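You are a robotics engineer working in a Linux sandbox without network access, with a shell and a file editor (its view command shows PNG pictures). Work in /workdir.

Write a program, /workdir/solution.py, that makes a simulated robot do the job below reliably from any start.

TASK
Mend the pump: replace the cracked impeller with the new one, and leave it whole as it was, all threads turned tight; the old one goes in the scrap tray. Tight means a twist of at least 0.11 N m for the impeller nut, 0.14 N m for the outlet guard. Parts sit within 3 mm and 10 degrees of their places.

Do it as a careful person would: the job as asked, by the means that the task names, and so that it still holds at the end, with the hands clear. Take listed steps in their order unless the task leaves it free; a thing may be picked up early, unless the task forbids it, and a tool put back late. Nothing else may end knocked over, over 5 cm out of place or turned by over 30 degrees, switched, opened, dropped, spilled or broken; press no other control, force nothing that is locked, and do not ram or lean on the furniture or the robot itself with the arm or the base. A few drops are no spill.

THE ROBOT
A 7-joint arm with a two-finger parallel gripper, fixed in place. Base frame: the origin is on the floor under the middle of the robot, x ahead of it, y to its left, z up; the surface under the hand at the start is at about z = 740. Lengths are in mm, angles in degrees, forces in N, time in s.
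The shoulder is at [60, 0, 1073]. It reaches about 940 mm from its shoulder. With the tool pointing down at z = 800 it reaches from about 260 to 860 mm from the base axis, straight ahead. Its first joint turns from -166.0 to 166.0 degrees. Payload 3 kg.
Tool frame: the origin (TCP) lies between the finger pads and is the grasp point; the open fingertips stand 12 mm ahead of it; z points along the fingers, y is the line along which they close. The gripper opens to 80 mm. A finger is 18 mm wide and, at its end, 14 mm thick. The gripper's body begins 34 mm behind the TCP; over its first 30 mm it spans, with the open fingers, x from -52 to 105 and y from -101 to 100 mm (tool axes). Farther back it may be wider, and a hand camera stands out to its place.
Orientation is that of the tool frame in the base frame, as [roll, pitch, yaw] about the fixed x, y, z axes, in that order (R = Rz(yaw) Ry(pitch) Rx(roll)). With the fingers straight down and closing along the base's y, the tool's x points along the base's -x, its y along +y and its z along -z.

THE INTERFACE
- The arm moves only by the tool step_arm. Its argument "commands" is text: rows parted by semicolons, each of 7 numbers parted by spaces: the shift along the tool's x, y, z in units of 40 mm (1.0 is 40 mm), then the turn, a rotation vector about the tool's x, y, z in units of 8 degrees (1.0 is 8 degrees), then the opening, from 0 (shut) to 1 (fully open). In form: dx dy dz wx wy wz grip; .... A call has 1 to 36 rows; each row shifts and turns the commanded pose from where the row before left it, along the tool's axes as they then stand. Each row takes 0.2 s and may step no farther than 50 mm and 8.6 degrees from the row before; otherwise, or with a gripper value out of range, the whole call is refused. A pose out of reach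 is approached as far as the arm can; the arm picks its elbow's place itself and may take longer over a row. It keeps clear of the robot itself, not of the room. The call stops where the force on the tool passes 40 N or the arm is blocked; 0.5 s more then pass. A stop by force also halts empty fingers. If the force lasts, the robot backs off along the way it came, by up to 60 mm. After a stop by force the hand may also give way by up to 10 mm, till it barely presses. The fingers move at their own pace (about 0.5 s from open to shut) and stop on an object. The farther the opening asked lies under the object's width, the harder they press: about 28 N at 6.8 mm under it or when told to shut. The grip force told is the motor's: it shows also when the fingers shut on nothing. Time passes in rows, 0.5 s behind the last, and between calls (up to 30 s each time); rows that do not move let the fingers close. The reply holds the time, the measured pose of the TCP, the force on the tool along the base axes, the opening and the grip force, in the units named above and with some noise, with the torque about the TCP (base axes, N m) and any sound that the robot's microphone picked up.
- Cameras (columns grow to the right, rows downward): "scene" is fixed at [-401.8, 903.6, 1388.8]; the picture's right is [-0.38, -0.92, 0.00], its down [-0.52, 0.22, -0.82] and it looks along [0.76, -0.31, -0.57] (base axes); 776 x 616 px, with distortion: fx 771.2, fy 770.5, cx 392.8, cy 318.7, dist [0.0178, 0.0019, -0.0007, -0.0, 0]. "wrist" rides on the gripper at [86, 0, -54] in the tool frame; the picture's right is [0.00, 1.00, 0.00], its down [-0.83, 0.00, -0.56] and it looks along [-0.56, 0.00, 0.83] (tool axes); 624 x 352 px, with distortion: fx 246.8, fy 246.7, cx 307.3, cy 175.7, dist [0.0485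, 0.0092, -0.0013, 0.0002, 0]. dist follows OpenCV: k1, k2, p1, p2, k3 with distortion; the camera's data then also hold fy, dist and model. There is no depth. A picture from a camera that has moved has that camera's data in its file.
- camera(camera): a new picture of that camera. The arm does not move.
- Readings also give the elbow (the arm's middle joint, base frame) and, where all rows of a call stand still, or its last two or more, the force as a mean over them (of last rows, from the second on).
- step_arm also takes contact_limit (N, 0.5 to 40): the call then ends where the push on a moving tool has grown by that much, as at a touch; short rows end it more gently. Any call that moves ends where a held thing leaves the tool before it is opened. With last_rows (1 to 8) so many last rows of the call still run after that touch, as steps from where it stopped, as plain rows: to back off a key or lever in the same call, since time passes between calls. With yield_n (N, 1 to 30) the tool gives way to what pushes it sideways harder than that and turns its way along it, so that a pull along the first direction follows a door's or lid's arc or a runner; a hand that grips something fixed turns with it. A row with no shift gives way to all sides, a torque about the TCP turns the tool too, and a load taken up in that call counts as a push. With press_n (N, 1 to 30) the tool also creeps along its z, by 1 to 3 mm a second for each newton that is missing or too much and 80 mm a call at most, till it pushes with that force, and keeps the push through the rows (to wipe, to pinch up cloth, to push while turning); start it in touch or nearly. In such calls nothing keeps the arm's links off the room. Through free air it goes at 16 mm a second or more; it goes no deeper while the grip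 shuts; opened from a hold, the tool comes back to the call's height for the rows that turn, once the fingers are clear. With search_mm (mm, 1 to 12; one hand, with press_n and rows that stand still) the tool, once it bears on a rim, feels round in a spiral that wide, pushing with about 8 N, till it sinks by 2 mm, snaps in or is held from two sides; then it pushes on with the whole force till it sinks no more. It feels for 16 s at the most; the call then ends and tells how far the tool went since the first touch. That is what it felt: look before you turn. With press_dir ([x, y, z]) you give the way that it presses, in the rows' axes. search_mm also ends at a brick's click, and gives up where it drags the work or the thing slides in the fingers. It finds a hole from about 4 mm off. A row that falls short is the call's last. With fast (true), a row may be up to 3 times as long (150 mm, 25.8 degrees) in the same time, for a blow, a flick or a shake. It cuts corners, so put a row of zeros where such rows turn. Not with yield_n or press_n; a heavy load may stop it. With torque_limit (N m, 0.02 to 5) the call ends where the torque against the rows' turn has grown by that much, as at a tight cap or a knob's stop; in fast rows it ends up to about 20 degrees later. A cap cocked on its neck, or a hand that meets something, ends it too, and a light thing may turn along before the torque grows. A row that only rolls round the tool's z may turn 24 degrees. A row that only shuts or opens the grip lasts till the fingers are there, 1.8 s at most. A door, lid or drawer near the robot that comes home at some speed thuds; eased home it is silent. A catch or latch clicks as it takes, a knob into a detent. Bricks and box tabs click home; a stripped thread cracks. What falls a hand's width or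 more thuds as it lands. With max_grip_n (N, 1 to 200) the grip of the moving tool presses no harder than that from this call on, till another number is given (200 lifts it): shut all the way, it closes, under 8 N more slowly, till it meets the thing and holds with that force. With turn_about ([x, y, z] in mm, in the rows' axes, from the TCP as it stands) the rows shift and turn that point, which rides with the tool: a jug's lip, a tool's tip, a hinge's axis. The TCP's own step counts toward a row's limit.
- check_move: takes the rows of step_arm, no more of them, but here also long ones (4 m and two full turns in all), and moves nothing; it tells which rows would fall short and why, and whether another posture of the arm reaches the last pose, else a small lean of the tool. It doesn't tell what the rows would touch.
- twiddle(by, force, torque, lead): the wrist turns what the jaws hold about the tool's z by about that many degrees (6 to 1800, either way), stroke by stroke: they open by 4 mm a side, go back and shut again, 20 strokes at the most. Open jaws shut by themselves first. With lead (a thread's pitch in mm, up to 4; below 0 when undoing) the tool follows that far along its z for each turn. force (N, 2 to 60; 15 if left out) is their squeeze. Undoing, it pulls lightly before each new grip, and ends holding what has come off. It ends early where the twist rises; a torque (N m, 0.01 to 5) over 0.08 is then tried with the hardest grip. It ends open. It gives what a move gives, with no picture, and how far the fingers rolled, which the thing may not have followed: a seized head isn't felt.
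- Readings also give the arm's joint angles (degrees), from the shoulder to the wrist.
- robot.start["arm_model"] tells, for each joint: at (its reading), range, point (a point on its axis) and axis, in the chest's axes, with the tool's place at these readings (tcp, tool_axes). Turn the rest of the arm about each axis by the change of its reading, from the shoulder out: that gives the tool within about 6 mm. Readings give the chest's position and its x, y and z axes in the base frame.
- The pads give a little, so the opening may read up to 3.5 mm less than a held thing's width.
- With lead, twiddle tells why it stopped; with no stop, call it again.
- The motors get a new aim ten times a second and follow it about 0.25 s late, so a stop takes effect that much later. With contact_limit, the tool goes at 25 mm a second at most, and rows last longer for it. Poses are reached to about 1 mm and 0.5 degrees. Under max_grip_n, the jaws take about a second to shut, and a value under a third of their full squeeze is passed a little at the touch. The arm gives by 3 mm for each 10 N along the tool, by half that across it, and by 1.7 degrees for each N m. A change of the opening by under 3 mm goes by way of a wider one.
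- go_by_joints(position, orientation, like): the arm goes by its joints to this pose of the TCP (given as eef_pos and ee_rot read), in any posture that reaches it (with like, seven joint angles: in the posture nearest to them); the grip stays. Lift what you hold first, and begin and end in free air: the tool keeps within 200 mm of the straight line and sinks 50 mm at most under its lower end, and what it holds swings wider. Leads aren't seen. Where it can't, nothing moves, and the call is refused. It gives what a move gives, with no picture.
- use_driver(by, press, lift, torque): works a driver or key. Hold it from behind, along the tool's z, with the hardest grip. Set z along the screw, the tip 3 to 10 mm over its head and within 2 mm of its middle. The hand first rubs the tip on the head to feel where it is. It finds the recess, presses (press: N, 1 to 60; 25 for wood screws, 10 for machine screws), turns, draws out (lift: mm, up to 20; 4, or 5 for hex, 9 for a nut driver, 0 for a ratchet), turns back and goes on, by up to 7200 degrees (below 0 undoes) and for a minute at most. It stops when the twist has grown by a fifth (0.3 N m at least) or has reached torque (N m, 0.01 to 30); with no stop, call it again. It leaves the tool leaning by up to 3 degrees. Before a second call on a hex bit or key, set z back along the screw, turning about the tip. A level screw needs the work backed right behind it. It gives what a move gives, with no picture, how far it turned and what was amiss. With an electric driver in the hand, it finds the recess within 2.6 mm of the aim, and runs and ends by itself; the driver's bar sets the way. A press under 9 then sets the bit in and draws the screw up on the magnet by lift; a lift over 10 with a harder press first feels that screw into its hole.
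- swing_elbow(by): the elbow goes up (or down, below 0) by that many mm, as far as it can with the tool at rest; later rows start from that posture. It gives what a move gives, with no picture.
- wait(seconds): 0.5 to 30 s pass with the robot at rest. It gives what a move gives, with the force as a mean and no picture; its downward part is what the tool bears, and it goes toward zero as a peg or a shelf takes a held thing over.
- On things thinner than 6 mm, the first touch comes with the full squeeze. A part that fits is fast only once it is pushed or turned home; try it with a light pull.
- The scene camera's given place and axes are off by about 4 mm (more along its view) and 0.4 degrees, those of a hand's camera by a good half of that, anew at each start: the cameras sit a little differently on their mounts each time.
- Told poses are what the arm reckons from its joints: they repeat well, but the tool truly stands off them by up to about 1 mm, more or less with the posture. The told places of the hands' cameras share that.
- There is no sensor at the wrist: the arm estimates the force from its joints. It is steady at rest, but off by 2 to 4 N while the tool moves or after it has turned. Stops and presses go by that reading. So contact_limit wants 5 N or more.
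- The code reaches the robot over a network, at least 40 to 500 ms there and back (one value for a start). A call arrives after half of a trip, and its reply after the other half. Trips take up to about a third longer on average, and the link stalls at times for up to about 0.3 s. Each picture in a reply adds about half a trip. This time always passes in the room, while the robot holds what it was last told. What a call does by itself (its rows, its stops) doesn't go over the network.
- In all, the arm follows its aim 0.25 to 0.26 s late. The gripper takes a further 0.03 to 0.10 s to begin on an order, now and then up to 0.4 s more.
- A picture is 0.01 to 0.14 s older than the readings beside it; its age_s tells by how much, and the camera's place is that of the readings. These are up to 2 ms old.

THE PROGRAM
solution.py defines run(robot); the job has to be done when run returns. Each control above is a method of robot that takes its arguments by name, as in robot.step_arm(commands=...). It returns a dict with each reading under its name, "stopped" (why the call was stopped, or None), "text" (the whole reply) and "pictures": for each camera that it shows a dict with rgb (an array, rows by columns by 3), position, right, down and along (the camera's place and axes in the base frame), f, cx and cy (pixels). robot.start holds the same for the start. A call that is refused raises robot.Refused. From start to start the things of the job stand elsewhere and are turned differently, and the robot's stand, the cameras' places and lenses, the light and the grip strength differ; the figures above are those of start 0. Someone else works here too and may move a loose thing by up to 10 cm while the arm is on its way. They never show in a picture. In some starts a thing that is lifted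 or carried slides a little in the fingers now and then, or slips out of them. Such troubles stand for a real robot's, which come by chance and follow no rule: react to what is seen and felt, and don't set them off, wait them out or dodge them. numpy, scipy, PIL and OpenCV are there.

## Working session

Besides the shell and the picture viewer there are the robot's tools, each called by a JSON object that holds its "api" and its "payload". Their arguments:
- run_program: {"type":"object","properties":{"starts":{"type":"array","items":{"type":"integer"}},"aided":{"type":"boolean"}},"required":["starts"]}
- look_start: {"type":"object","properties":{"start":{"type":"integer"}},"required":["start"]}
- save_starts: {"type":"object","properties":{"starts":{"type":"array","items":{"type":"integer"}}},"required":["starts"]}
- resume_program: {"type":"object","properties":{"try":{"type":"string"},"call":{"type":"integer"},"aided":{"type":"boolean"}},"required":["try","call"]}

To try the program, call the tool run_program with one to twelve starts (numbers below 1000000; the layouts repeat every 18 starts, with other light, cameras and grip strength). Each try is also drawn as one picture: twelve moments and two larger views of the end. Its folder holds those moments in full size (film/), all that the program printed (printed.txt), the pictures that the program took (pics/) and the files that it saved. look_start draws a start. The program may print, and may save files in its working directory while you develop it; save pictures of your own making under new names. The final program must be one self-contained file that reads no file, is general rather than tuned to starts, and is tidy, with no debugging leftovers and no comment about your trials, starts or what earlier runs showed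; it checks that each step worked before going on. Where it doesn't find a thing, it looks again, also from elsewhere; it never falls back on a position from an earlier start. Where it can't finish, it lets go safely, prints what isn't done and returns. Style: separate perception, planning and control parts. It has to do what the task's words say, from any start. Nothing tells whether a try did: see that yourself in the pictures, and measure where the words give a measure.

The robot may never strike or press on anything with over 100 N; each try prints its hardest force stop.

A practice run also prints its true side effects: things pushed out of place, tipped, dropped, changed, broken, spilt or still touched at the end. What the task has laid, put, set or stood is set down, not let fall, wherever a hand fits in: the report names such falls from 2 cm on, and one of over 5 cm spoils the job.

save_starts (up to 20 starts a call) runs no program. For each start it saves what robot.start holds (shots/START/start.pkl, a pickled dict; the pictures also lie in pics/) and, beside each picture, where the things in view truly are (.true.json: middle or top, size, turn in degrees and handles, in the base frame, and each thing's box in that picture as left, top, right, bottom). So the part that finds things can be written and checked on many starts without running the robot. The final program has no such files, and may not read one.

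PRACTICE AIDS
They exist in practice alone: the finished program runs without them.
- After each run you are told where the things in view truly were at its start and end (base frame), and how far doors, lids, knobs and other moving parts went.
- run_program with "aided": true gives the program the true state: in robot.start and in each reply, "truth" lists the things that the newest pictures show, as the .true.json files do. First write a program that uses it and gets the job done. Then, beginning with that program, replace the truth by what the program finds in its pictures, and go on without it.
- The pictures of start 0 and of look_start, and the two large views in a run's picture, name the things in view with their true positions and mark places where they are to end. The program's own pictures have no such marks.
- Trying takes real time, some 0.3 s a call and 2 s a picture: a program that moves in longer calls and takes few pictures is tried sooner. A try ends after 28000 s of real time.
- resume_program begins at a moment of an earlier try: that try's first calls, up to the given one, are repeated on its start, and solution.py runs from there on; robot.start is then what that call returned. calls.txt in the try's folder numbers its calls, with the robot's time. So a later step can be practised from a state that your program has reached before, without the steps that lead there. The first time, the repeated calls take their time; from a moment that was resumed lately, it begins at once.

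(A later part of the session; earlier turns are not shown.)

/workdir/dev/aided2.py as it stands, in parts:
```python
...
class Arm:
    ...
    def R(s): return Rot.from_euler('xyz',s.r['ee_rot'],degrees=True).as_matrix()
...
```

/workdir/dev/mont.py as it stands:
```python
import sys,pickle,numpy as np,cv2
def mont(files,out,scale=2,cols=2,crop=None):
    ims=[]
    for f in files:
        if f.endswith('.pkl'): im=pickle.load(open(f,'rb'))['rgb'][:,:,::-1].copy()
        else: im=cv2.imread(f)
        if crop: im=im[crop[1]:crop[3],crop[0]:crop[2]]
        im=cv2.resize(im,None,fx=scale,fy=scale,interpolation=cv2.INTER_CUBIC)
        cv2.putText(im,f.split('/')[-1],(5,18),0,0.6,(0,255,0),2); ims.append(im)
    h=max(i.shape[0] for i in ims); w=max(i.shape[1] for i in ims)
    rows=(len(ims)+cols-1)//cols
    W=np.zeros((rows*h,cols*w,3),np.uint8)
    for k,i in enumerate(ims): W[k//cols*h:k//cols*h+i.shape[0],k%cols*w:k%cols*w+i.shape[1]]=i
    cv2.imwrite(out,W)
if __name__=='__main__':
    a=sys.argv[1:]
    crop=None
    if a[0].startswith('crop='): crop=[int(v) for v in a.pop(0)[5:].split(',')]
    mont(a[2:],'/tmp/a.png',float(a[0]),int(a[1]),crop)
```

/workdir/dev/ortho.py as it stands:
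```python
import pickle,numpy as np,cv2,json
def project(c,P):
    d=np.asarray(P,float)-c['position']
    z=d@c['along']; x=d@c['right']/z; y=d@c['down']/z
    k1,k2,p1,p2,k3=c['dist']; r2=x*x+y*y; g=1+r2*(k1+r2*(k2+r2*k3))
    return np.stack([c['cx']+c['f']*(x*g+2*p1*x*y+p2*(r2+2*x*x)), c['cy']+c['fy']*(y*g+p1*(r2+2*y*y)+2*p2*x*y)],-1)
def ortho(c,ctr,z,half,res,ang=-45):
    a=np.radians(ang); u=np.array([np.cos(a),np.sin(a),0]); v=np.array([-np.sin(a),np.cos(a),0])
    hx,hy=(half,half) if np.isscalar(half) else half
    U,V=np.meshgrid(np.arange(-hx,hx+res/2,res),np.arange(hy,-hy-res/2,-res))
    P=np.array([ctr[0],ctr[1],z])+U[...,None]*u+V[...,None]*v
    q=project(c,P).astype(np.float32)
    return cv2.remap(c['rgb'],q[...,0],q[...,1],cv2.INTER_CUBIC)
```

```bash
cd /workdir && python3 - <<'EOF'
import re,glob,numpy as np
for f in sorted(glob.glob('runs/025_*/log.txt'))+glob.glob('runs/015_start5/log.txt'):
    prev=None; out=[]
    for l in open(f):
        m=re.match(r'\s+inhand (\S+) (.*) \[(.*)\] yaw (\S+) tilt (\S+) w (\S+) t (\S+)',l)
        if m:
            v=np.array(m[3].split(),float); cur=(m[1],m[2],v,float(m[4]),float(m[5]),float(m[7]))
            if prev and prev[1]==cur[1] and not cur[0].startswith('grip') and cur[5]-prev[5]<20:
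                if abs(v[2]-prev[2][2])>1.6 or cur[4]>=3 or abs(cur[3]-prev[3])>2: out.append(f'{prev[0]}->{cur[0]} d={np.round(v-prev[2],1)} dyaw {cur[3]-prev[3]} tilt {cur[4]}')
            prev=cur
    ff=re.findall(r'undo outlet guard \S+ \S+ (\S+)',open(f).read())
    print(f.split('/')[1],ff[:1],*out,sep='\n     ' if out else ' ')
EOF
grep -E "do outlet|touch" runs/025_start6/log.txt | tail -6 | cut -c1-170; grep -E "undo outlet" runs/025_start{6,7}/log.txt | cut -c1-170;  grep -E " do imp" runs/025_start{4,}/log.txt 2>/dev/null| cut -c30-170
```

```text
025_start10 ['40.9']
025_start11
     ['40.9']
     lift_nut->above_nut d=[-0.5 -0.9  1.1] dyaw -335.0 tilt 0.0
     lift_ler->over_imp d=[-0.1 -0.3  2.6] dyaw 0.0 tilt 0.0
     over_nut->low_nut d=[-0.1  0.3  1. ] dyaw 340.0 tilt 1.0
025_start12 ['37.8']
025_start13
     ['34.9']
     lift_ler->above_ler d=[0.7 1.3 4. ] dyaw -2.0 tilt 0.0
     low_nut->touch_nut d=[-0.9  0.2  0.3] dyaw 4.0 tilt 0.0
025_start14 ['25.0']
025_start15
     ['19.9']
     lift_ard->above_ard d=[-0.5 -0.6 -0.2] dyaw -3.0 tilt 0.0
     lift_ler->above_ler d=[ 0.2 -0.2 -0.6] dyaw 0.0 tilt 7.0
     lift_ler->over_imp d=[ 0.1 -0.7  0.8] dyaw -4.0 tilt 0.0
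025_start16
     ['28.5']
     above_ard->down_ard d=[ 0.2 -1.   0.3] dyaw 5.0 tilt 0.0
     grip_ler->lift_ler d=[-0.2 -0.5  2.7] dyaw -3.0 tilt 1.0
     over_nut->low_nut d=[-0.1  0.7 -1.8] dyaw 0.0 tilt 0.0
     low_nut->touch_nut d=[ 0.3 -0.1  0.8] dyaw -9.0 tilt 0.0
025_start4 ['20.9']
025_start6
     ['40.0']
     lift_ard->above_ard d=[0.3 0.5 3.6] dyaw 3.0 tilt 0.0
     low_nut->touch_nut d=[ 0.9 -0.4 -0.4] dyaw -4.0 tilt 0.0
025_start7 ['45.2']
025_start8
     ['37.5']
     lift_ler->above_ler d=[-0.5  0.4 -0.4] dyaw 1.0 tilt 12.0
025_start9
     ['27.8']
     lift_ard->above_ard d=[0.2 0.4 9.1] dyaw 2.0 tilt 0.0
     lift_ler->above_ler d=[ 0.2  0.1 -1.3] dyaw 0.0 tilt 11.0
     over_ard->low_ard d=[ 0.5 -0.1  5.1] dyaw -1.0 tilt 0.0
015_start5
     ['36.0']
     lift_ard->above_ard d=[ 0.3 -1.9 -0.3] dyaw -6.0 tilt 0.0
     lift_nut->above_nut d=[ 0.  -0.4  2.8] dyaw -3.0 tilt 1.0
     lift_ler->above_ler d=[-0.4  0.   0.1] dyaw 0.0 tilt 9.0
     over_ard->low_ard d=[-1.6  2.3  4.7] dyaw -4.0 tilt 1.0
  touch [396.2 537.  853.1] [396.0, 537.0, 845.0]
   inhand touch_ard outlet guard [ 0.9 -0.2 26.6] yaw 100 tilt 2 w 33.7 t 556.6
  touch [395.8 536.1 874.6] [396.0, 537.0, 848.0]
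  do outlet guard 286 [395.8 537.4 871.5] [1.8, 7.6, 0.8] [33.7, 33.7, 33.7, 33.7, 33.7, 33.7] 39.4 -117.0
  do outlet guard 572 [396.2 537.  867.5] [5.0, 6.4, -1.3] [34.0, 34.0, 34.0, 34.0, 34.0, 34.0] 23.5 -44.0
  do outlet guard 857 [395.2 537.7 868.7] [2.5, 4.6, -0.7] [34.0, 34.0, 34.3, 34.3, 34.0, 34.0] 23.6 -111.0
runs/025_start6/log.txt:  undo outlet guard -280 34.0 40.0 [396.2 537.4 869.3] [-3.8, -4.0, -2.9] pull 0.0 True [-0.6, 0.0, -1.3]
runs/025_start6/log.txt:  undo outlet guard -560 33.7 39.6 [395.8 537.4 873.9] [0.7, 0.2, 1.3] pull 7.7 False [-0.3, -1.1, -0.8]
runs/025_start7/log.txt:  undo outlet guard -280 33.5 45.2 [290.  501.8 869.9] [1.7, -5.6, -0.4] pull 0.0 True [-0.4, -0.7, -0.3]
runs/025_start7/log.txt:  undo outlet guard -560 33.9 44.9 [289.4 502.4 873.7] [2.3, -0.3, 0.1] pull 7.7 False [-0.1, 0.6, -2.2]
impeller nut 286 [219.6 643.2 851.1] [4.4, 2.5, -2.7] [22.9, 22.9, 22.9, 22.9, 22.9, 22.9] 21.1 66.0
impeller nut 572 [219.8 643.1 850. ] [1.6, -3.2, -4.9] [23.1, 23.1, 23.1, 23.1, 23.1, 23.1] 21.0 140.0
impeller nut 858 [219.6 643.3 849.1] [1.4, -2.2, -1.6] [23.1, 23.1, 23.1, 23.1, 23.1, 23.1] 20.9 -145.0
impeller nut 1144 [219.8 643.1 848. ] [4.0, -0.1, -5.3] [23.0, 23.0, 23.0, 23.0, 23.0, 23.0] 20.8 -70.0
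impeller nut 1430 [219.3 643.2 847.7] [5.7, 2.7, -1.7] [22.9, 22.9, 22.9, 22.9, 22.9, 22.9] 20.2 6.0
impeller nut 1716 [218.9 643.5 846.7] [0.2, -1.9, -4.0] [22.2, 22.2, 22.2, 22.2, 22.2, 22.2] 21.0 87.0
impeller nut 2002 [219.9 643.  846.2] [3.6, -1.9, -3.2] [22.2, 22.2, 22.2, 22.2, 22.2, 22.2] 21.4 160.0
impeller nut 2287 [220.2 642.9 845.5] [3.0, -0.2, -2.6] [22.8, 23.1, 23.1, 22.9, 22.4, 22.2] 21.4 17.0
impeller nut 2573 [219.5 643.4 846.4] [1.6, 0.0, 1.3] [22.4, 22.8, 23.0, 23.0, 22.8, 22.1] 21.5 14.0
```

```bash
cd /workdir && ls runs/025_start14 | tr '\n' ' '; ls runs/025_start6/*.pkl | sed 's/.*\///' | tr '\n' ' '; python3 dev/mont.py 0.85 3 runs/025_start{6,9,15}/00_survey.pkl runs/025_start{6,9,15}/02_survey.pkl runs/025_start{6,9,15}/05_cal.pkl runs/025_start14/*_lost.pkl
```

```text
00_survey.pkl 01_scene.pkl 02_survey.pkl 03_survey.pkl 04_cal.pkl 05_cal.pkl 06_cal.pkl 07_cal.pkl 08_cal.pkl 09_pre_ard.pkl 10_lost.pkl 11_lost.pkl 12_lost.pkl 13_lost.pkl 14_far_ard.pkl 15_near_ard.pkl 16_pre_ard.pkl 17_grip_ard.pkl 18_lift_ard.pkl 19_lift_ard.pkl 20_above_ard.pkl 21_down_ard.pkl 22_put_ard.pkl 23_scene.pkl 24_open.pkl 25_open.pkl 26_open.pkl 27_pre_nut.pkl 28_lift_nut.pkl 29_lost.pkl 30_lost.pkl 31_lost.pkl 32_lost.pkl calls.txt film film.png log.txt pics printed.txt solution.py 00_survey.pkl 01_scene.pkl 02_survey.pkl 03_survey.pkl 04_cal.pkl 05_cal.pkl 06_cal.pkl 07_cal.pkl 08_cal.pkl 09_pre_ard.pkl 10_lift_ard.pkl 11_above_ard.pkl 12_down_ard.pkl 13_put_ard.pkl 14_scene.pkl 15_open.pkl 16_open.pkl 17_open.pkl 18_pre_nut.pkl 19_lift_nut.pkl 20_above_nut.pkl 21_down_nut.pkl 22_put_nut.pkl 23_scene.pkl 24_far_ler.pkl 25_near_ler.pkl 26_pre_ler.pkl 27_grip_ler.pkl 28_lift_ler.pkl 29_scene.pkl 30_lift_ler.pkl 31_above_ler.pkl 32_down_ler.pkl 33_put_ler.pkl 34_scene.pkl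 35_shaft.pkl 36_scene.pkl 37_far_ler.pkl 38_near_ler.pkl 39_pre_ler.pkl 40_grip_ler.pkl 41_lift_ler.pkl 42_over_imp.pkl 43_in_imp.pkl 44_fitted.pkl 45_scene.pkl 46_far_nut.pkl 47_near_nut.pkl 48_near_nut.pkl 49_pre_nut.pkl 50_grip_nut.pkl 51_lift_nut.pkl 52_over_nut.pkl 53_low_nut.pkl 54_touch_nut.pkl 55_done_nut.pkl 56_scene.pkl 57_far_ard.pkl 58_near_ard.pkl 59_pre_ard.pkl 60_grip_ard.pkl 61_lift_ard.pkl 62_lost.pkl 63_lost.pkl 64_lost.pkl 65_lost.pkl 66_far_ard.pkl 67_near_ard.pkl 68_pre_ard.pkl 69_grip_ard.pkl 70_lift_ard.pkl 71_over_ard.pkl 72_low_ard.pkl 73_touch_ard.pkl 74_stall.pkl 75_stall.pkl 76_stall.pkl 77_stall.pkl 78_stall.pkl 79_stall.pkl 80_done_ard.pkl 81_scene.pkl 
```

View /tmp/a.png

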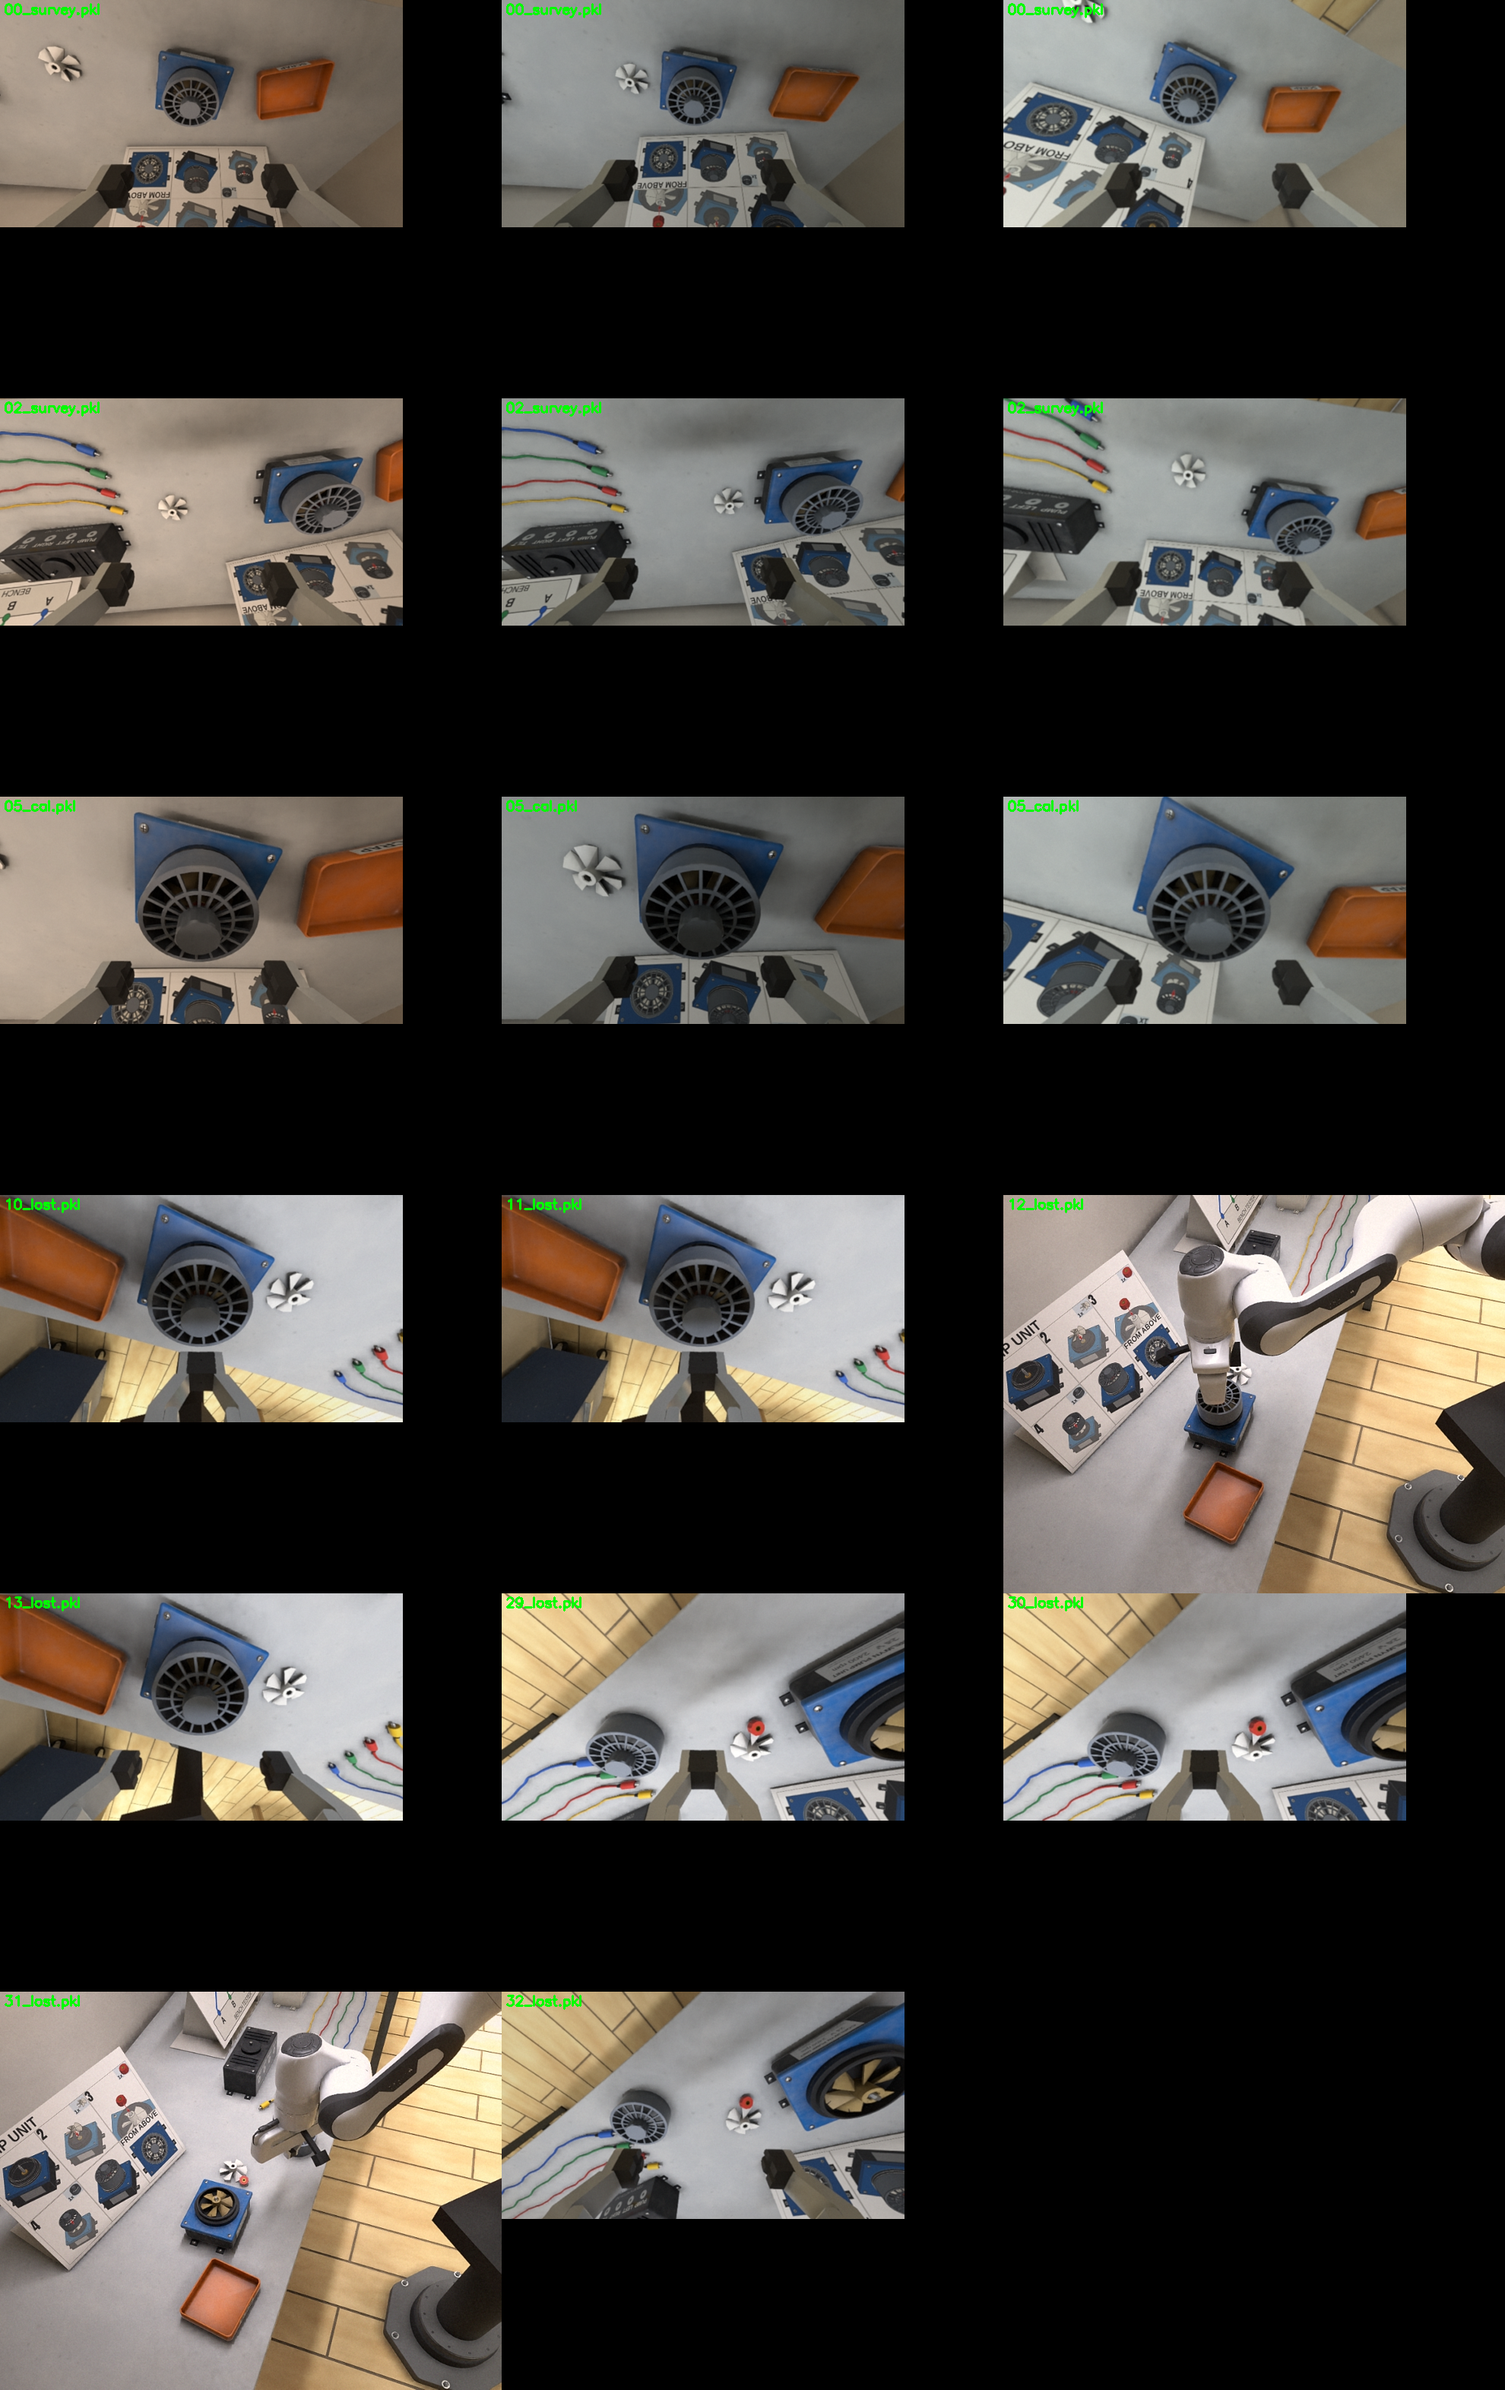

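```bash
cd /workdir && cat > dev/zoom.py <<'EOF'
import sys,pickle,numpy as np,cv2
sys.path.insert(0,'/workdir/dev')
from ortho import project
def crop(f,name,half=60,size=400,gain=True):
    c=pickle.load(open(f,'rb')); t=[x for x in c['truth'] if x['name']==name and 'centre' in x][0]
    P=np.array(t['centre']); u=project(c,P); s=half*c['f']/((P-c['position'])@c['along'])
    k=size/2/s; M=np.array([[k,0,size/2-k*u[0]],[0,k,size/2-k*u[1]]])
    im=cv2.warpAffine(c['rgb'][:,:,::-1].copy(),M,(size,size),flags=cv2.INTER_CUBIC)
    if gain: im=(255*np.clip(im/np.percentile(im,99.5),0,1)**0.8).astype(np.uint8)
    return im,c,t,M
def sheet(ims,cols,out='/tmp/a.png'):
    ims=list(ims)
    while len(ims)%cols: ims.append(np.zeros_like(ims[0]))
    cv2.imwrite(out,np.vstack([np.hstack(ims[i:i+cols]) for i in range(0,len(ims),cols)]))
EOF
python3 - <<'EOF'
import sys,glob; sys.path.insert(0,'dev')
from zoom import *
G=lambda s,t,i=0: sorted(glob.glob(f'runs/025_start{s}/*_{t}.pkl'))[i]
L=[(G(14,'cal',1),'outlet guard',62),(G(14,'near_ard'),'outlet guard',62),(G(15,'near_ard'),'outlet guard',62),(G(14,'lost',6 if 0 else 4),'new impeller',45),
(G(15,'near_ler',1),'new impeller',45),(G(15,'far_ler',1),'new impeller',45),(G(15,'near_nut'),'impeller nut',22),(G(14,'open',1),'impeller nut',45)]
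sheet([crop(f,n,h,380)[0] for f,n,h in L],4)
EOF
```

```text
(no output)
```

View /tmp/a.png

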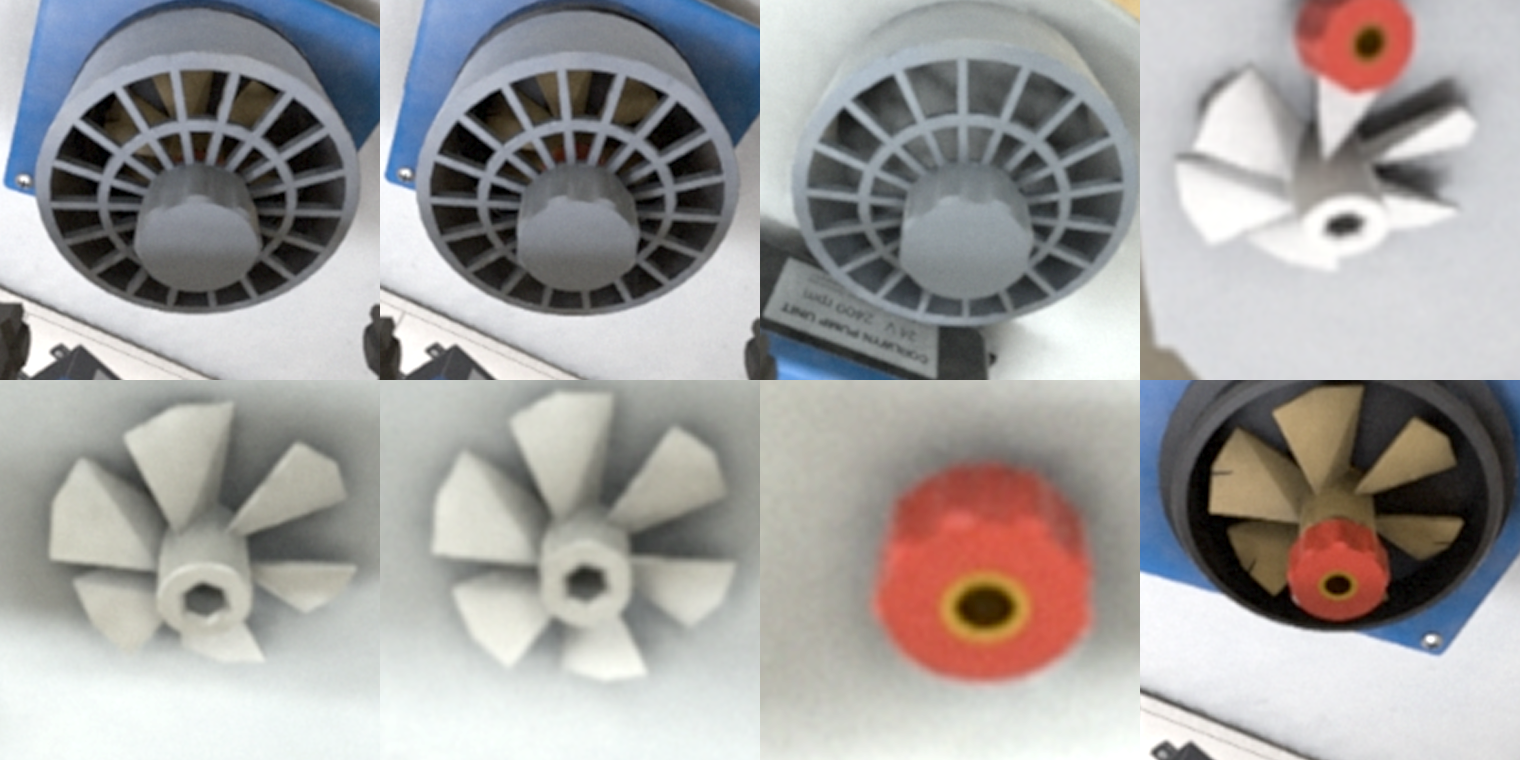

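```bash
cd /workdir && python3 - <<'EOF'
import sys,glob; sys.path.insert(0,'dev')
from zoom import *
from ortho import ortho
cand=[]
for f in glob.glob('runs/025_start*/*.pkl'):
    if 'scene' in f: continue
    if not any(k in f for k in ('_ler','cal','survey','open','_nut','_ard')): continue
    c=pickle.load(open(f,'rb'))
    if c['rgb'].shape[0]!=352: continue
    t=[x for x in c['truth'] if x['name']=='new impeller' and 'centre' in x]
    if not t or t[0]['centre'][2]>755 or c['holding']=='new impeller': continue
    P=np.array(t[0]['centre']); d=c['position']-P; u=project(c,P); D=np.linalg.norm(d)
    if 40<u[1]<300 and 60<u[0]<560: cand.append((np.degrees(np.arccos(d[2]/D)),D,f))
cand.sort(key=lambda x:x[0]+x[1]*0.1)
ims=[]
for ang,D,f in cand[:3]:
    c=pickle.load(open(f,'rb')); t=[x for x in c['truth'] if x['name']=='new impeller' and 'centre' in x][0]
    print(ang,D,f,t,(c['position']-t['centre']).round())
    im=ortho(c,t['centre'],747,45,0.18,t['yaw'])[:,:,::-1]; im=np.ascontiguousarray((255*np.clip((im-np.percentile(im,0.5))/(im.max()-np.percentile(im,0.5)),0,1)).astype(np.uint8))
    for k in range(-40,41,10):
        v=int((k+45)/0.18); cv2.line(im,(v,0),(v,8),(0,0,255)); cv2.line(im,(0,v),(8,v),(0,0,255))
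    cv2.drawMarker(im,(250,250),(0,0,255)); ims.append(im)
sheet(ims,3)
EOF
```

```text
35.466585043064505 68.02102616103346 runs/025_start6/21_down_nut.pkl {'name': 'new impeller', 'centre': [610.0, 364.0, 752.0], 'size': [72.0, 69.0, 25.0], 'yaw': 107.0, 'tilt': 0, 'foot_top_z': [740.0, 765.0]} [22. 33. 55.]
23.874291949563148 194.21815054211592 runs/025_start15/20_above_nut.pkl {'name': 'new impeller', 'centre': [414.0, 451.0, 752.0], 'size': [72.0, 69.0, 25.0], 'yaw': -179.0, 'tilt': 0, 'foot_top_z': [740.0, 765.0]} [ 38. -69. 178.]
24.30808383254974 205.41063750448762 runs/025_start12/37_far_ler.pkl {'name': 'new impeller', 'centre': [474.0, 498.0, 752.0], 'size': [72.0, 69.0, 25.0], 'yaw': 5.0, 'tilt': 0, 'foot_top_z': [740.0, 765.0]} [ 80. -29. 187.]
```

View /tmp/a.png

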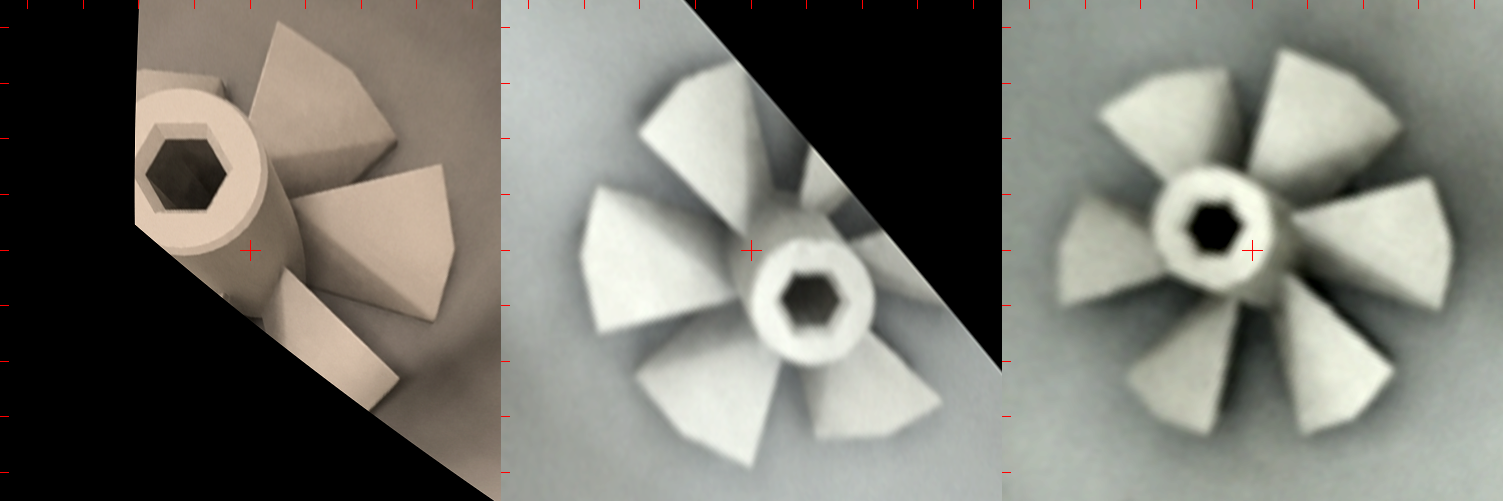

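```bash
mkdir -p /workdir/src && cd /workdir && cat > src/a_head.py <<'EOF'
"""Mend the pump: swap its cracked impeller for the new one and scrap the old one.

The file has four parts: the shapes of the things, perception (pictures to poses), planning
(poses to spots, grasps and paths) and control (the arm, its skills and the job itself).
Lengths are in mm and angles in degrees, in the robot's base frame unless said otherwise.
"""
import itertools
from collections import namedtuple

import cv2
import numpy as np
from scipy import ndimage
from scipy.optimize import least_squares
from scipy.spatial import ConvexHull
from scipy.spatial.transform import Rotation

UP = np.array([0.0, 0.0, 1.0])


def unit(v):
    v = np.asarray(v, float)
    return v / np.maximum(np.linalg.norm(v, axis=-1, keepdims=True), 1e-9)


def turn(vector):
    """The rotation matrix of a rotation vector in degrees."""
    return Rotation.from_rotvec(np.array(vector, float), degrees=True).as_matrix()


def polar(radius, angle, z=0.0):
    radius, angle, z = np.broadcast_arrays(radius, np.radians(angle), z)
    return np.stack([radius * np.cos(angle), radius * np.sin(angle), z], -1)


def bearing(v):
    return float(np.degrees(np.arctan2(v[1], v[0])))


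def wrap(angle, period=360.0):
    return (angle + period / 2) % period - period / 2


def span(a, b):
    """The distance between two points, seen from above."""
    return float(np.hypot(a[0] - b[0], a[1] - b[1]))


def at_height(point, z):
    return np.array([point[0], point[1], z], float)


def swing_to(axis, start=UP):
    """The rotation vector of the shortest turn that takes `start` to `axis`."""
    normal = np.cross(start, axis)
    if np.linalg.norm(normal) < 1e-6:
        normal = np.cross(start, [1.0, 0.0, 0.0]) * 1e-6
    return unit(normal) * np.degrees(np.arccos(np.clip(np.dot(start, axis), -1, 1)))


class Pose(namedtuple('Pose', 'place axes')):
    """A frame: its origin, and its x, y and z axes as the columns of a matrix."""

    @staticmethod
    def upright(place, yaw=0.0):
        return Pose(np.array(place, float), turn(UP * yaw))

    def point(self, local):
        return np.asarray(local, float) @ self.axes.T + self.place

    def local(self, point):
        return (np.asarray(point, float) - self.place) @ self.axes

    def carry(self, inner):
        return Pose(self.point(inner.place), self.axes @ inner.axes)

    def relative(self, outer):
        return Pose(self.local(outer.place), self.axes.T @ outer.axes)

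    @property
    def axis(self):
        return self.axes[:, 2]

    @property
    def tilt(self):
        return float(np.degrees(np.arccos(np.clip(self.axes[2, 2], -1, 1))))

    @property
    def yaw(self):
        return bearing(turn(-swing_to(self.axis)) @ self.axes[:, 0])
EOF
cat > dev/core0.py <<'EOF'
exec(open('/workdir/src/a_head.py').read())
class Shape:
    def __init__(self, tubes=(), vane=None, count=1, rings=(), n=None):
        self.tubes, self.count = tubes, count
        P,T,G=[],[],[]
        circles=[(r,z) for r0,r1,z0,z1 in tubes for r in (r0,r1) for z in (z0,z1) if r>0]+list(rings)
        for k,(r,z) in enumerate(circles):
            a=np.arange(48)*7.5+3
            P.append(polar(r,a,z)); T.append(polar(1.,a+90)); G+=[k]*48
        self.planes=None
        if vane is not None:
            vane,edges=vane; vane=np.array(vane,float); self.planes=ConvexHull(vane).equations
            for k in range(count):
                c=vane@turn(UP*360/count*k).T
                for m,(i,j) in enumerate(edges):
                    s=(np.arange(8)+.5)/8
                    P.append(c[i]+s[:,None]*(c[j]-c[i])); T.append(np.tile(unit(c[j]-c[i]),(8,1))); G+=[100+m]*8
        self.points,self.tangents,self.group=np.vstack(P),np.vstack(T),np.array(G)
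    def solid(self,p,m=0.15):
        r,z=np.hypot(p[...,0],p[...,1]),p[...,2]; hit=np.zeros(r.shape,bool)
        for r0,r1,z0,z1 in self.tubes: hit|=(r>r0+m*(r0>0))&(r<r1-m)&(z>z0+m)&(z<z1-m)
        if self.planes is not None:
            q=polar(r,wrap(np.degrees(np.arctan2(p[...,1],p[...,0])),360/self.count),z)
            hit|=np.all(q@self.planes[:,:3].T+self.planes[:,3]<-m,-1)
        return hit
    def all(self,eye):
        P,T=[self.points],[self.tangents]
        for r0,r1,z0,z1 in self.tubes:
            if z1-z0>8:
                h=np.degrees(np.arccos(min(1,r1/np.hypot(*eye[:2]))))
                for s in (-1,1): P.append(polar(r1,bearing(eye)+s*h,np.linspace(z0,z1,8)[1:-1])); T.append(np.tile(UP,(6,1)))
        return np.vstack(P),np.vstack(T)
    def visible(self,eye):
        P,T=self.all(eye); steps=np.r_[np.arange(0.6,12,0.6),np.arange(12,90,1.5)]
        return ~self.solid(P[:,None]+steps[:,None]*unit(eye-P)[:,None]).any(1)
class View:
    def __init__(self,c):
        self.c=c; self.rgb=c['rgb']; self.f=np.array([c['f'],c['fy']]); self.mid=np.array([c['cx'],c['cy']]); self.dist=c['dist']
        self.told=Pose(np.array(c['position'],float),np.array([c['right'],c['down'],c['along']],float).T)
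        self.tool=Pose(np.array(c['eef_pos'],float),Rotation.from_euler('xyz',c['ee_rot'],degrees=True).as_matrix())
        self.img=cv2.GaussianBlur(c['rgb'].astype(np.float32),(0,0),0.6)
    def cam(self,m):
        return Pose(self.told.place+self.tool.axes@m[:3],turn(self.tool.axes@m[3:])@self.told.axes)
    def project(self,P,m):
        d=self.cam(m).local(P); x,y=d[...,0]/d[...,2],d[...,1]/d[...,2]
        k1,k2,p1,p2,k3=self.dist; r2=x*x+y*y; g=1+r2*(k1+r2*(k2+r2*k3))
        return self.mid+self.f*np.stack([x*g+2*p1*x*y+p2*(r2+2*x*x),y*g+p1*(r2+2*y*y)+2*p2*x*y],-1)
    def match(self,P,T,m,reach):
        uv=self.project(P,m); t=unit(self.project(P+T*0.2,m)-uv); n=t[:,::-1]*[-1,1]
        s=np.arange(-reach-1,reach+1.01,0.5)
        pr=sum(cv2.remap(self.img,(uv[:,None]+s[:,None]*n[:,None]+k*t[:,None]).astype(np.float32),None,cv2.INTER_CUBIC,borderMode=cv2.BORDER_REPLICATE) for k in (-1,0,1))/3
        g=np.linalg.norm(pr[:,2:]-pr[:,:-2],axis=-1)/(pr.mean((1,2))[:,None]+20); s=s[1:-1]
        pk=(g[:,1:-1]>=g[:,:-2])&(g[:,1:-1]>g[:,2:])
        sc=pk*np.sqrt(g[:,1:-1])*np.exp(-0.5*(s[1:-1]/reach)**2*2); i=sc.argmax(1)+1; k=np.arange(len(P))
        a,b,c=g[k,i-1],g[k,i],g[k,i+1]; off=s[i]+0.25*(a-c)/np.minimum(a-2*b+c,-1e-9)
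        w=pk.any(1)*b/(b+0.08)*np.all((uv>3)&(uv<np.array(self.rgb.shape[1::-1])-4),1)
        return uv+np.clip(off,-reach,reach)[:,None]*n,n,w
EOF
cat > dev/geo_guard.py <<'EOF'
import sys,glob,pickle; sys.path.insert(0,'/workdir/dev')
from core0 import *
from zoom import sheet
E=[(0,1),(2,3),(4,5),(6,7)]
def guard(q):
    ro,ri,top,m0,m1,th,w,rk,zk,z0=q
    return Shape([(ri,ro,z0,top),(m0,m1,top-th,top),(0,rk,top-th,zk)],([(r,y,z) for z in (top,top-th) for y in (-w,w) for r in (rk-1,ri+1)],E),16)
q0=np.array([50.5,45.5,42.3,28,30.5,3,1.2,17,60.5,0.])
def run(starts,q,verbose=False):
    S=[]
    for s in starts:
        V=[View(pickle.load(open(f,'rb'))) for f in sorted(glob.glob(f'runs/025_start{s}/*_cal.pkl'))]
        t=[x for x in V[0].c['truth'] if x['name']=='outlet guard'][0]
        S.append([V,np.r_[t['centre'][:2],-45,np.zeros(6)]])
    pose=lambda x: Pose.upright([x[0],x[1],810],x[2])
    for it,reach in enumerate((5,4,3,2,2,1.5,1.5)):
        sh=guard(q); M=[]
        for V,x in S:
            M.append([])
            for v in V:
                eye=pose(x).local(v.cam(x[3:]).place); ok=sh.visible(eye); P,T=sh.all(eye)
                if it<2: ok&=np.r_[sh.group<4,np.ones(len(P)-len(sh.group),bool)]
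                M[-1].append((eye,ok,*v.match(pose(x).point(P[ok]),T[ok]@pose(x).axes.T,x[3:],reach)))
        def res(y):
            qq=y[:len(q)]; sh=guard(qq); R=[(qq-q0)*(0.1 if it>2 else 100)]
            for k,(V,_) in enumerate(S):
                x=y[len(q)+9*k:][:9]; R.append(x[3:]/[3,3,3,.3,.3,.3])
                for v,(eye,ok,e,n,w) in zip(V,M[k]): R.append(w*((v.project(pose(x).point(sh.all(eye)[0][ok]),x[3:])-e)*n).sum(1))
            return np.concatenate(R)
        y=least_squares(res,np.r_[q,np.concatenate([x for _,x in S])],loss='cauchy',f_scale=reach/4,max_nfev=6).x
        q=y[:len(q)]
        for k in range(len(S)): S[k][1]=y[len(q)+9*k:][:9]
    print(q.round(2))
    for s,(V,x) in zip(starts,S): print(s,x.round(2),[t['centre'] for t in V[0].c['truth'] if t['name']=='outlet guard'])
    return q,S,pose
if __name__=='__main__':
    np.set_printoptions(suppress=True,linewidth=150)
    q,S,pose=run([14,15,6,7],q0); ims=[]
    for V,x in S[:3]:
        v=V[2]; sh=guard(q); eye=pose(x).local(v.cam(x[3:]).place); P=sh.all(eye)[0][sh.visible(eye)]; uv=v.project(pose(x).point(P),x[3:])
        o=uv.min(0).astype(int)-8; im=cv2.resize(v.rgb[o[1]:o[1]+170,o[0]:o[0]+170,::-1],None,fx=3,fy=3,interpolation=cv2.INTER_CUBIC); im=cv2.convertScaleAbs(im,alpha=1.6)
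        for u in (uv-o+.5)*3-.5: cv2.circle(im,tuple(int(round(k)) for k in u),1,(0,255,0),-1)
        ims.append(im)
    sheet(ims,3)
EOF
time python3 dev/geo_guard.py
```

```text
[49.95 45.56 40.35 27.92 31.05  0.88  1.47 16.81 59.08 -1.16]
14 [360.49 714.18 -44.07   2.83  -1.24  -2.44   0.11  -0.31  -0.02] [[361.0, 714.0, 840.0]]
15 [289.25 643.66 -45.08  -2.33  -2.61  -1.15  -0.88   1.17   0.  ] [[290.0, 643.0, 840.0]]
6 [396.13 537.14 -45.02  -0.28   0.38   4.53  -0.2   -0.35   0.03] [[396.0, 537.0, 840.0]]
7 [290.19 501.85 -43.91   3.11  -2.78  -1.75  -0.36  -0.27  -0.04] [[290.0, 502.0, 840.0]]
real	0m14.503s
user	0m18.660s
sys	0m0.348s
```

View /tmp/a.png

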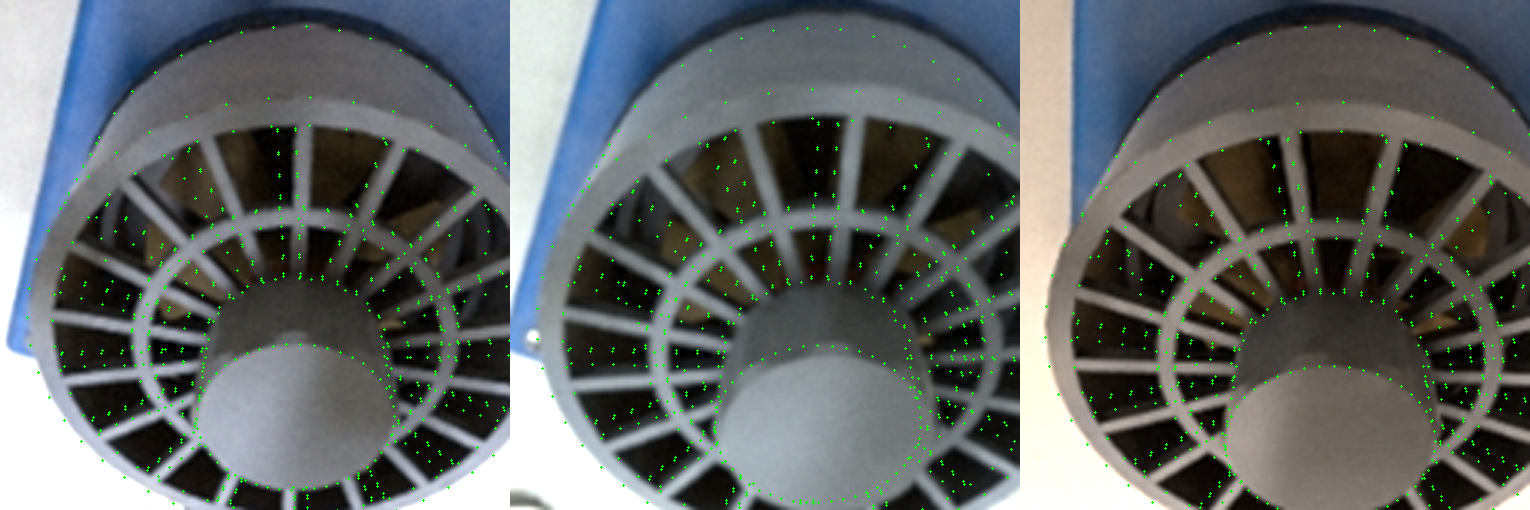

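```bash
cd /workdir && cat > /tmp/t.py <<'EOF'
import sys,glob,pickle; sys.path.insert(0,'/workdir/dev')
from core0 import *
for s,x in ((14,[360.49,714.18,2.83,-1.24,-2.44,0.11,-0.31,-0.02]),(6,[396.13,537.14,-0.28,0.38,4.53,-0.2,-0.35,0.03])):
  for f in sorted(glob.glob(f'runs/025_start{s}/*_cal.pkl'))[:3]:
    v=View(pickle.load(open(f,'rb'))); a=np.arange(720)/2
    P=polar(np.arange(34,43,1.)[:,None],a[None]-45,850.3)+[x[0],x[1],0]
    p=np.log(cv2.remap(v.img.mean(2),v.project(P,np.array(x[2:])).astype(np.float32),None,cv2.INTER_LINEAR)+5).mean(0)
    F=np.fft.rfft(p)/360; k=np.argsort(-abs(F[8:40]))[:3]+8; print(s,k,abs(F[k]).round(2),(-np.degrees(np.angle(F[k]))/k).round(1))
EOF
python3 /tmp/t.py
```

```text
14 [18 36 19] [0.77 0.33 0.14] [-0.2 -0.1 -2.4]
14 [18 19 36] [0.73 0.3  0.28] [-0.2 -3.7 -0.1]
14 [18 36 21] [0.77 0.37 0.13] [-0.3 -0.1 -6.5]
6 [18 36 19] [0.83 0.34 0.23] [ 0.2  0.2 -2.8]
6 [18 19 36] [0.7  0.37 0.3 ] [ 0.  -3.5  0.2]
6 [18 36 17] [0.73 0.4  0.16] [ 0.1  0.2 -0.4]
```

```bash
cd /workdir && cat >> dev/core0.py <<'EOF'
def plan(v,m,centre,half,res):
    k=np.arange(-half,half+res/2,res); P=np.stack(np.broadcast_arrays(centre[0]+k[None],centre[1]+k[:,None],centre[2]),-1)
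    uv=v.project(P,m); ok=(v.cam(m).local(P)[...,2]>30)&np.all((uv>=0)&(uv<=np.array(v.rgb.shape[1::-1])-1),-1)
    return cv2.remap(v.img,uv.astype(np.float32),None,cv2.INTER_LINEAR,borderMode=cv2.BORDER_REPLICATE),ok,P
def harmonic(im,ok,n,r0,r1,res):
    k=np.arange(-int(r1/res),int(r1/res)+1)*res; z=k[None]+1j*k[:,None]; ring=((abs(z)>r0)&(abs(z)<r1)).astype(np.float32); ring/=ring.sum()
    g=np.log(im.mean(2)+8); g=(g-cv2.GaussianBlur(g,(0,0),np.pi*(r0+r1)/n/2/res))*ok
    F=lambda a,k: cv2.filter2D(a.astype(np.float32),-1,k.astype(np.float32),borderType=cv2.BORDER_CONSTANT)
    h=F(g,ring*np.cos(n*np.angle(z)))+1j*F(g,ring*np.sin(n*np.angle(z)))
    return h/np.sqrt(F(g*g,ring)+0.03**2)
EOF
python3 - <<'EOF'
s=open('/workdir/dev/geo_guard.py').read()
s=s.replace("E),16)","E),18)").replace("q0=np.array([50.5,45.5,42.3,28,30.5,3,1.2,17,60.5,0.])","q0=np.array([50,45.5,42.,28,31,2,1.2,17,60.5,0.])")
s=s.replace("        S.append([V,np.r_[t['centre'][:2],-45,np.zeros(6)]])","""        A=[];B=[]
        for v in V:
            im,ok,P=plan(v,np.zeros(6),np.r_[t['centre'][:2],852],60,0.5); h=abs(harmonic(im,ok,18,19,45,0.5)); c=P.reshape(-1,3)[h.argmax()]
            A.append(np.c_[np.eye(2),-v.tool.axes[:2,:2]]); B.append(c[:2])
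        y=np.linalg.lstsq(np.vstack(A),np.concatenate(B),rcond=None)[0]; print(y.round(2),h.max(),(np.vstack(A)@y-np.concatenate(B)).round(1))
        S.append([V,np.r_[y[:2],-45,y[2:],np.zeros(4)]])""")
s=s.replace("(5,4,3,2,2,1.5,1.5)","(3,3,2,2,1.5,1.5,1.5)").replace("if it<2:","if it<0:").replace("it>2","it>1").replace("[14,15,6,7]","[14,15,6,7,9,12]")
open('/workdir/dev/geo_guard.py','w').write(s)
EOF
time python3 dev/geo_guard.py
```

```text
[360.67 714.14  -1.42  -1.5 ] 0.37600827 [-0.3 -0.6  0.2  0.4 -0.   0.1 -0.1  0.2  0.1 -0.1]
[289.25 643.24  -0.63  -2.8 ] 0.41768548 [ 0.4  0.6 -0.1 -0.4 -0.4  0.1 -0.  -0.1  0.1 -0.1]
[396.02 536.81   0.42   0.8 ] 0.40221033 [-0.1  0.7 -0.1 -0.3 -0.  -0.1  0.6 -0.3 -0.4 -0.1]
[290.41 501.66  -0.71  -1.96] 0.38657963 [-0.2 -0.7  0.3  0.3  0.1  0.2 -0.2  0.1 -0.   0. ]
[466.94 607.72  -1.47   0.76] 0.40243942 [-0.2  0.1  0.2  0.1 -0.2 -0.1  0.1  0.1  0.1 -0.1]
[325.23 607.93  -2.26   0.28] 0.39188793 [-0.4 -0.3  0.1  0.2  0.  -0.4 -0.1  0.3  0.4  0.1]
[49.79 45.38 38.66 27.78 31.05  0.02  1.34 16.86 57.41 -3.37]
14 [360.49 714.12 -42.91   2.17  -4.65  -0.63   0.13  -0.18  -2.28] [[361.0, 714.0, 840.0]]
15 [289.39 643.48 -45.16  -3.09  -2.65   7.72   0.1   -0.15  -0.01] [[290.0, 643.0, 840.0]]
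6 [396.26 537.2  -59.03  -3.36  21.22   6.5   -0.16  -0.34  14.16] [[396.0, 537.0, 840.0]]
7 [290.18 501.79 -37.08   1.44 -14.34  -0.06  -0.24  -0.1   -7.78] [[290.0, 502.0, 840.0]]
9 [466.83 607.96 -43.82  -0.23  -0.43   3.49   0.05  -0.35  -0.92] [[467.0, 608.0, 840.0]]
12 [325.13 608.02 -48.47  -0.22   4.24   1.19  -0.46  -0.12   3.27] [[325.0, 608.0, 840.0]]
real	0m19.430s
user	0m23.702s
sys	0m0.370s
```

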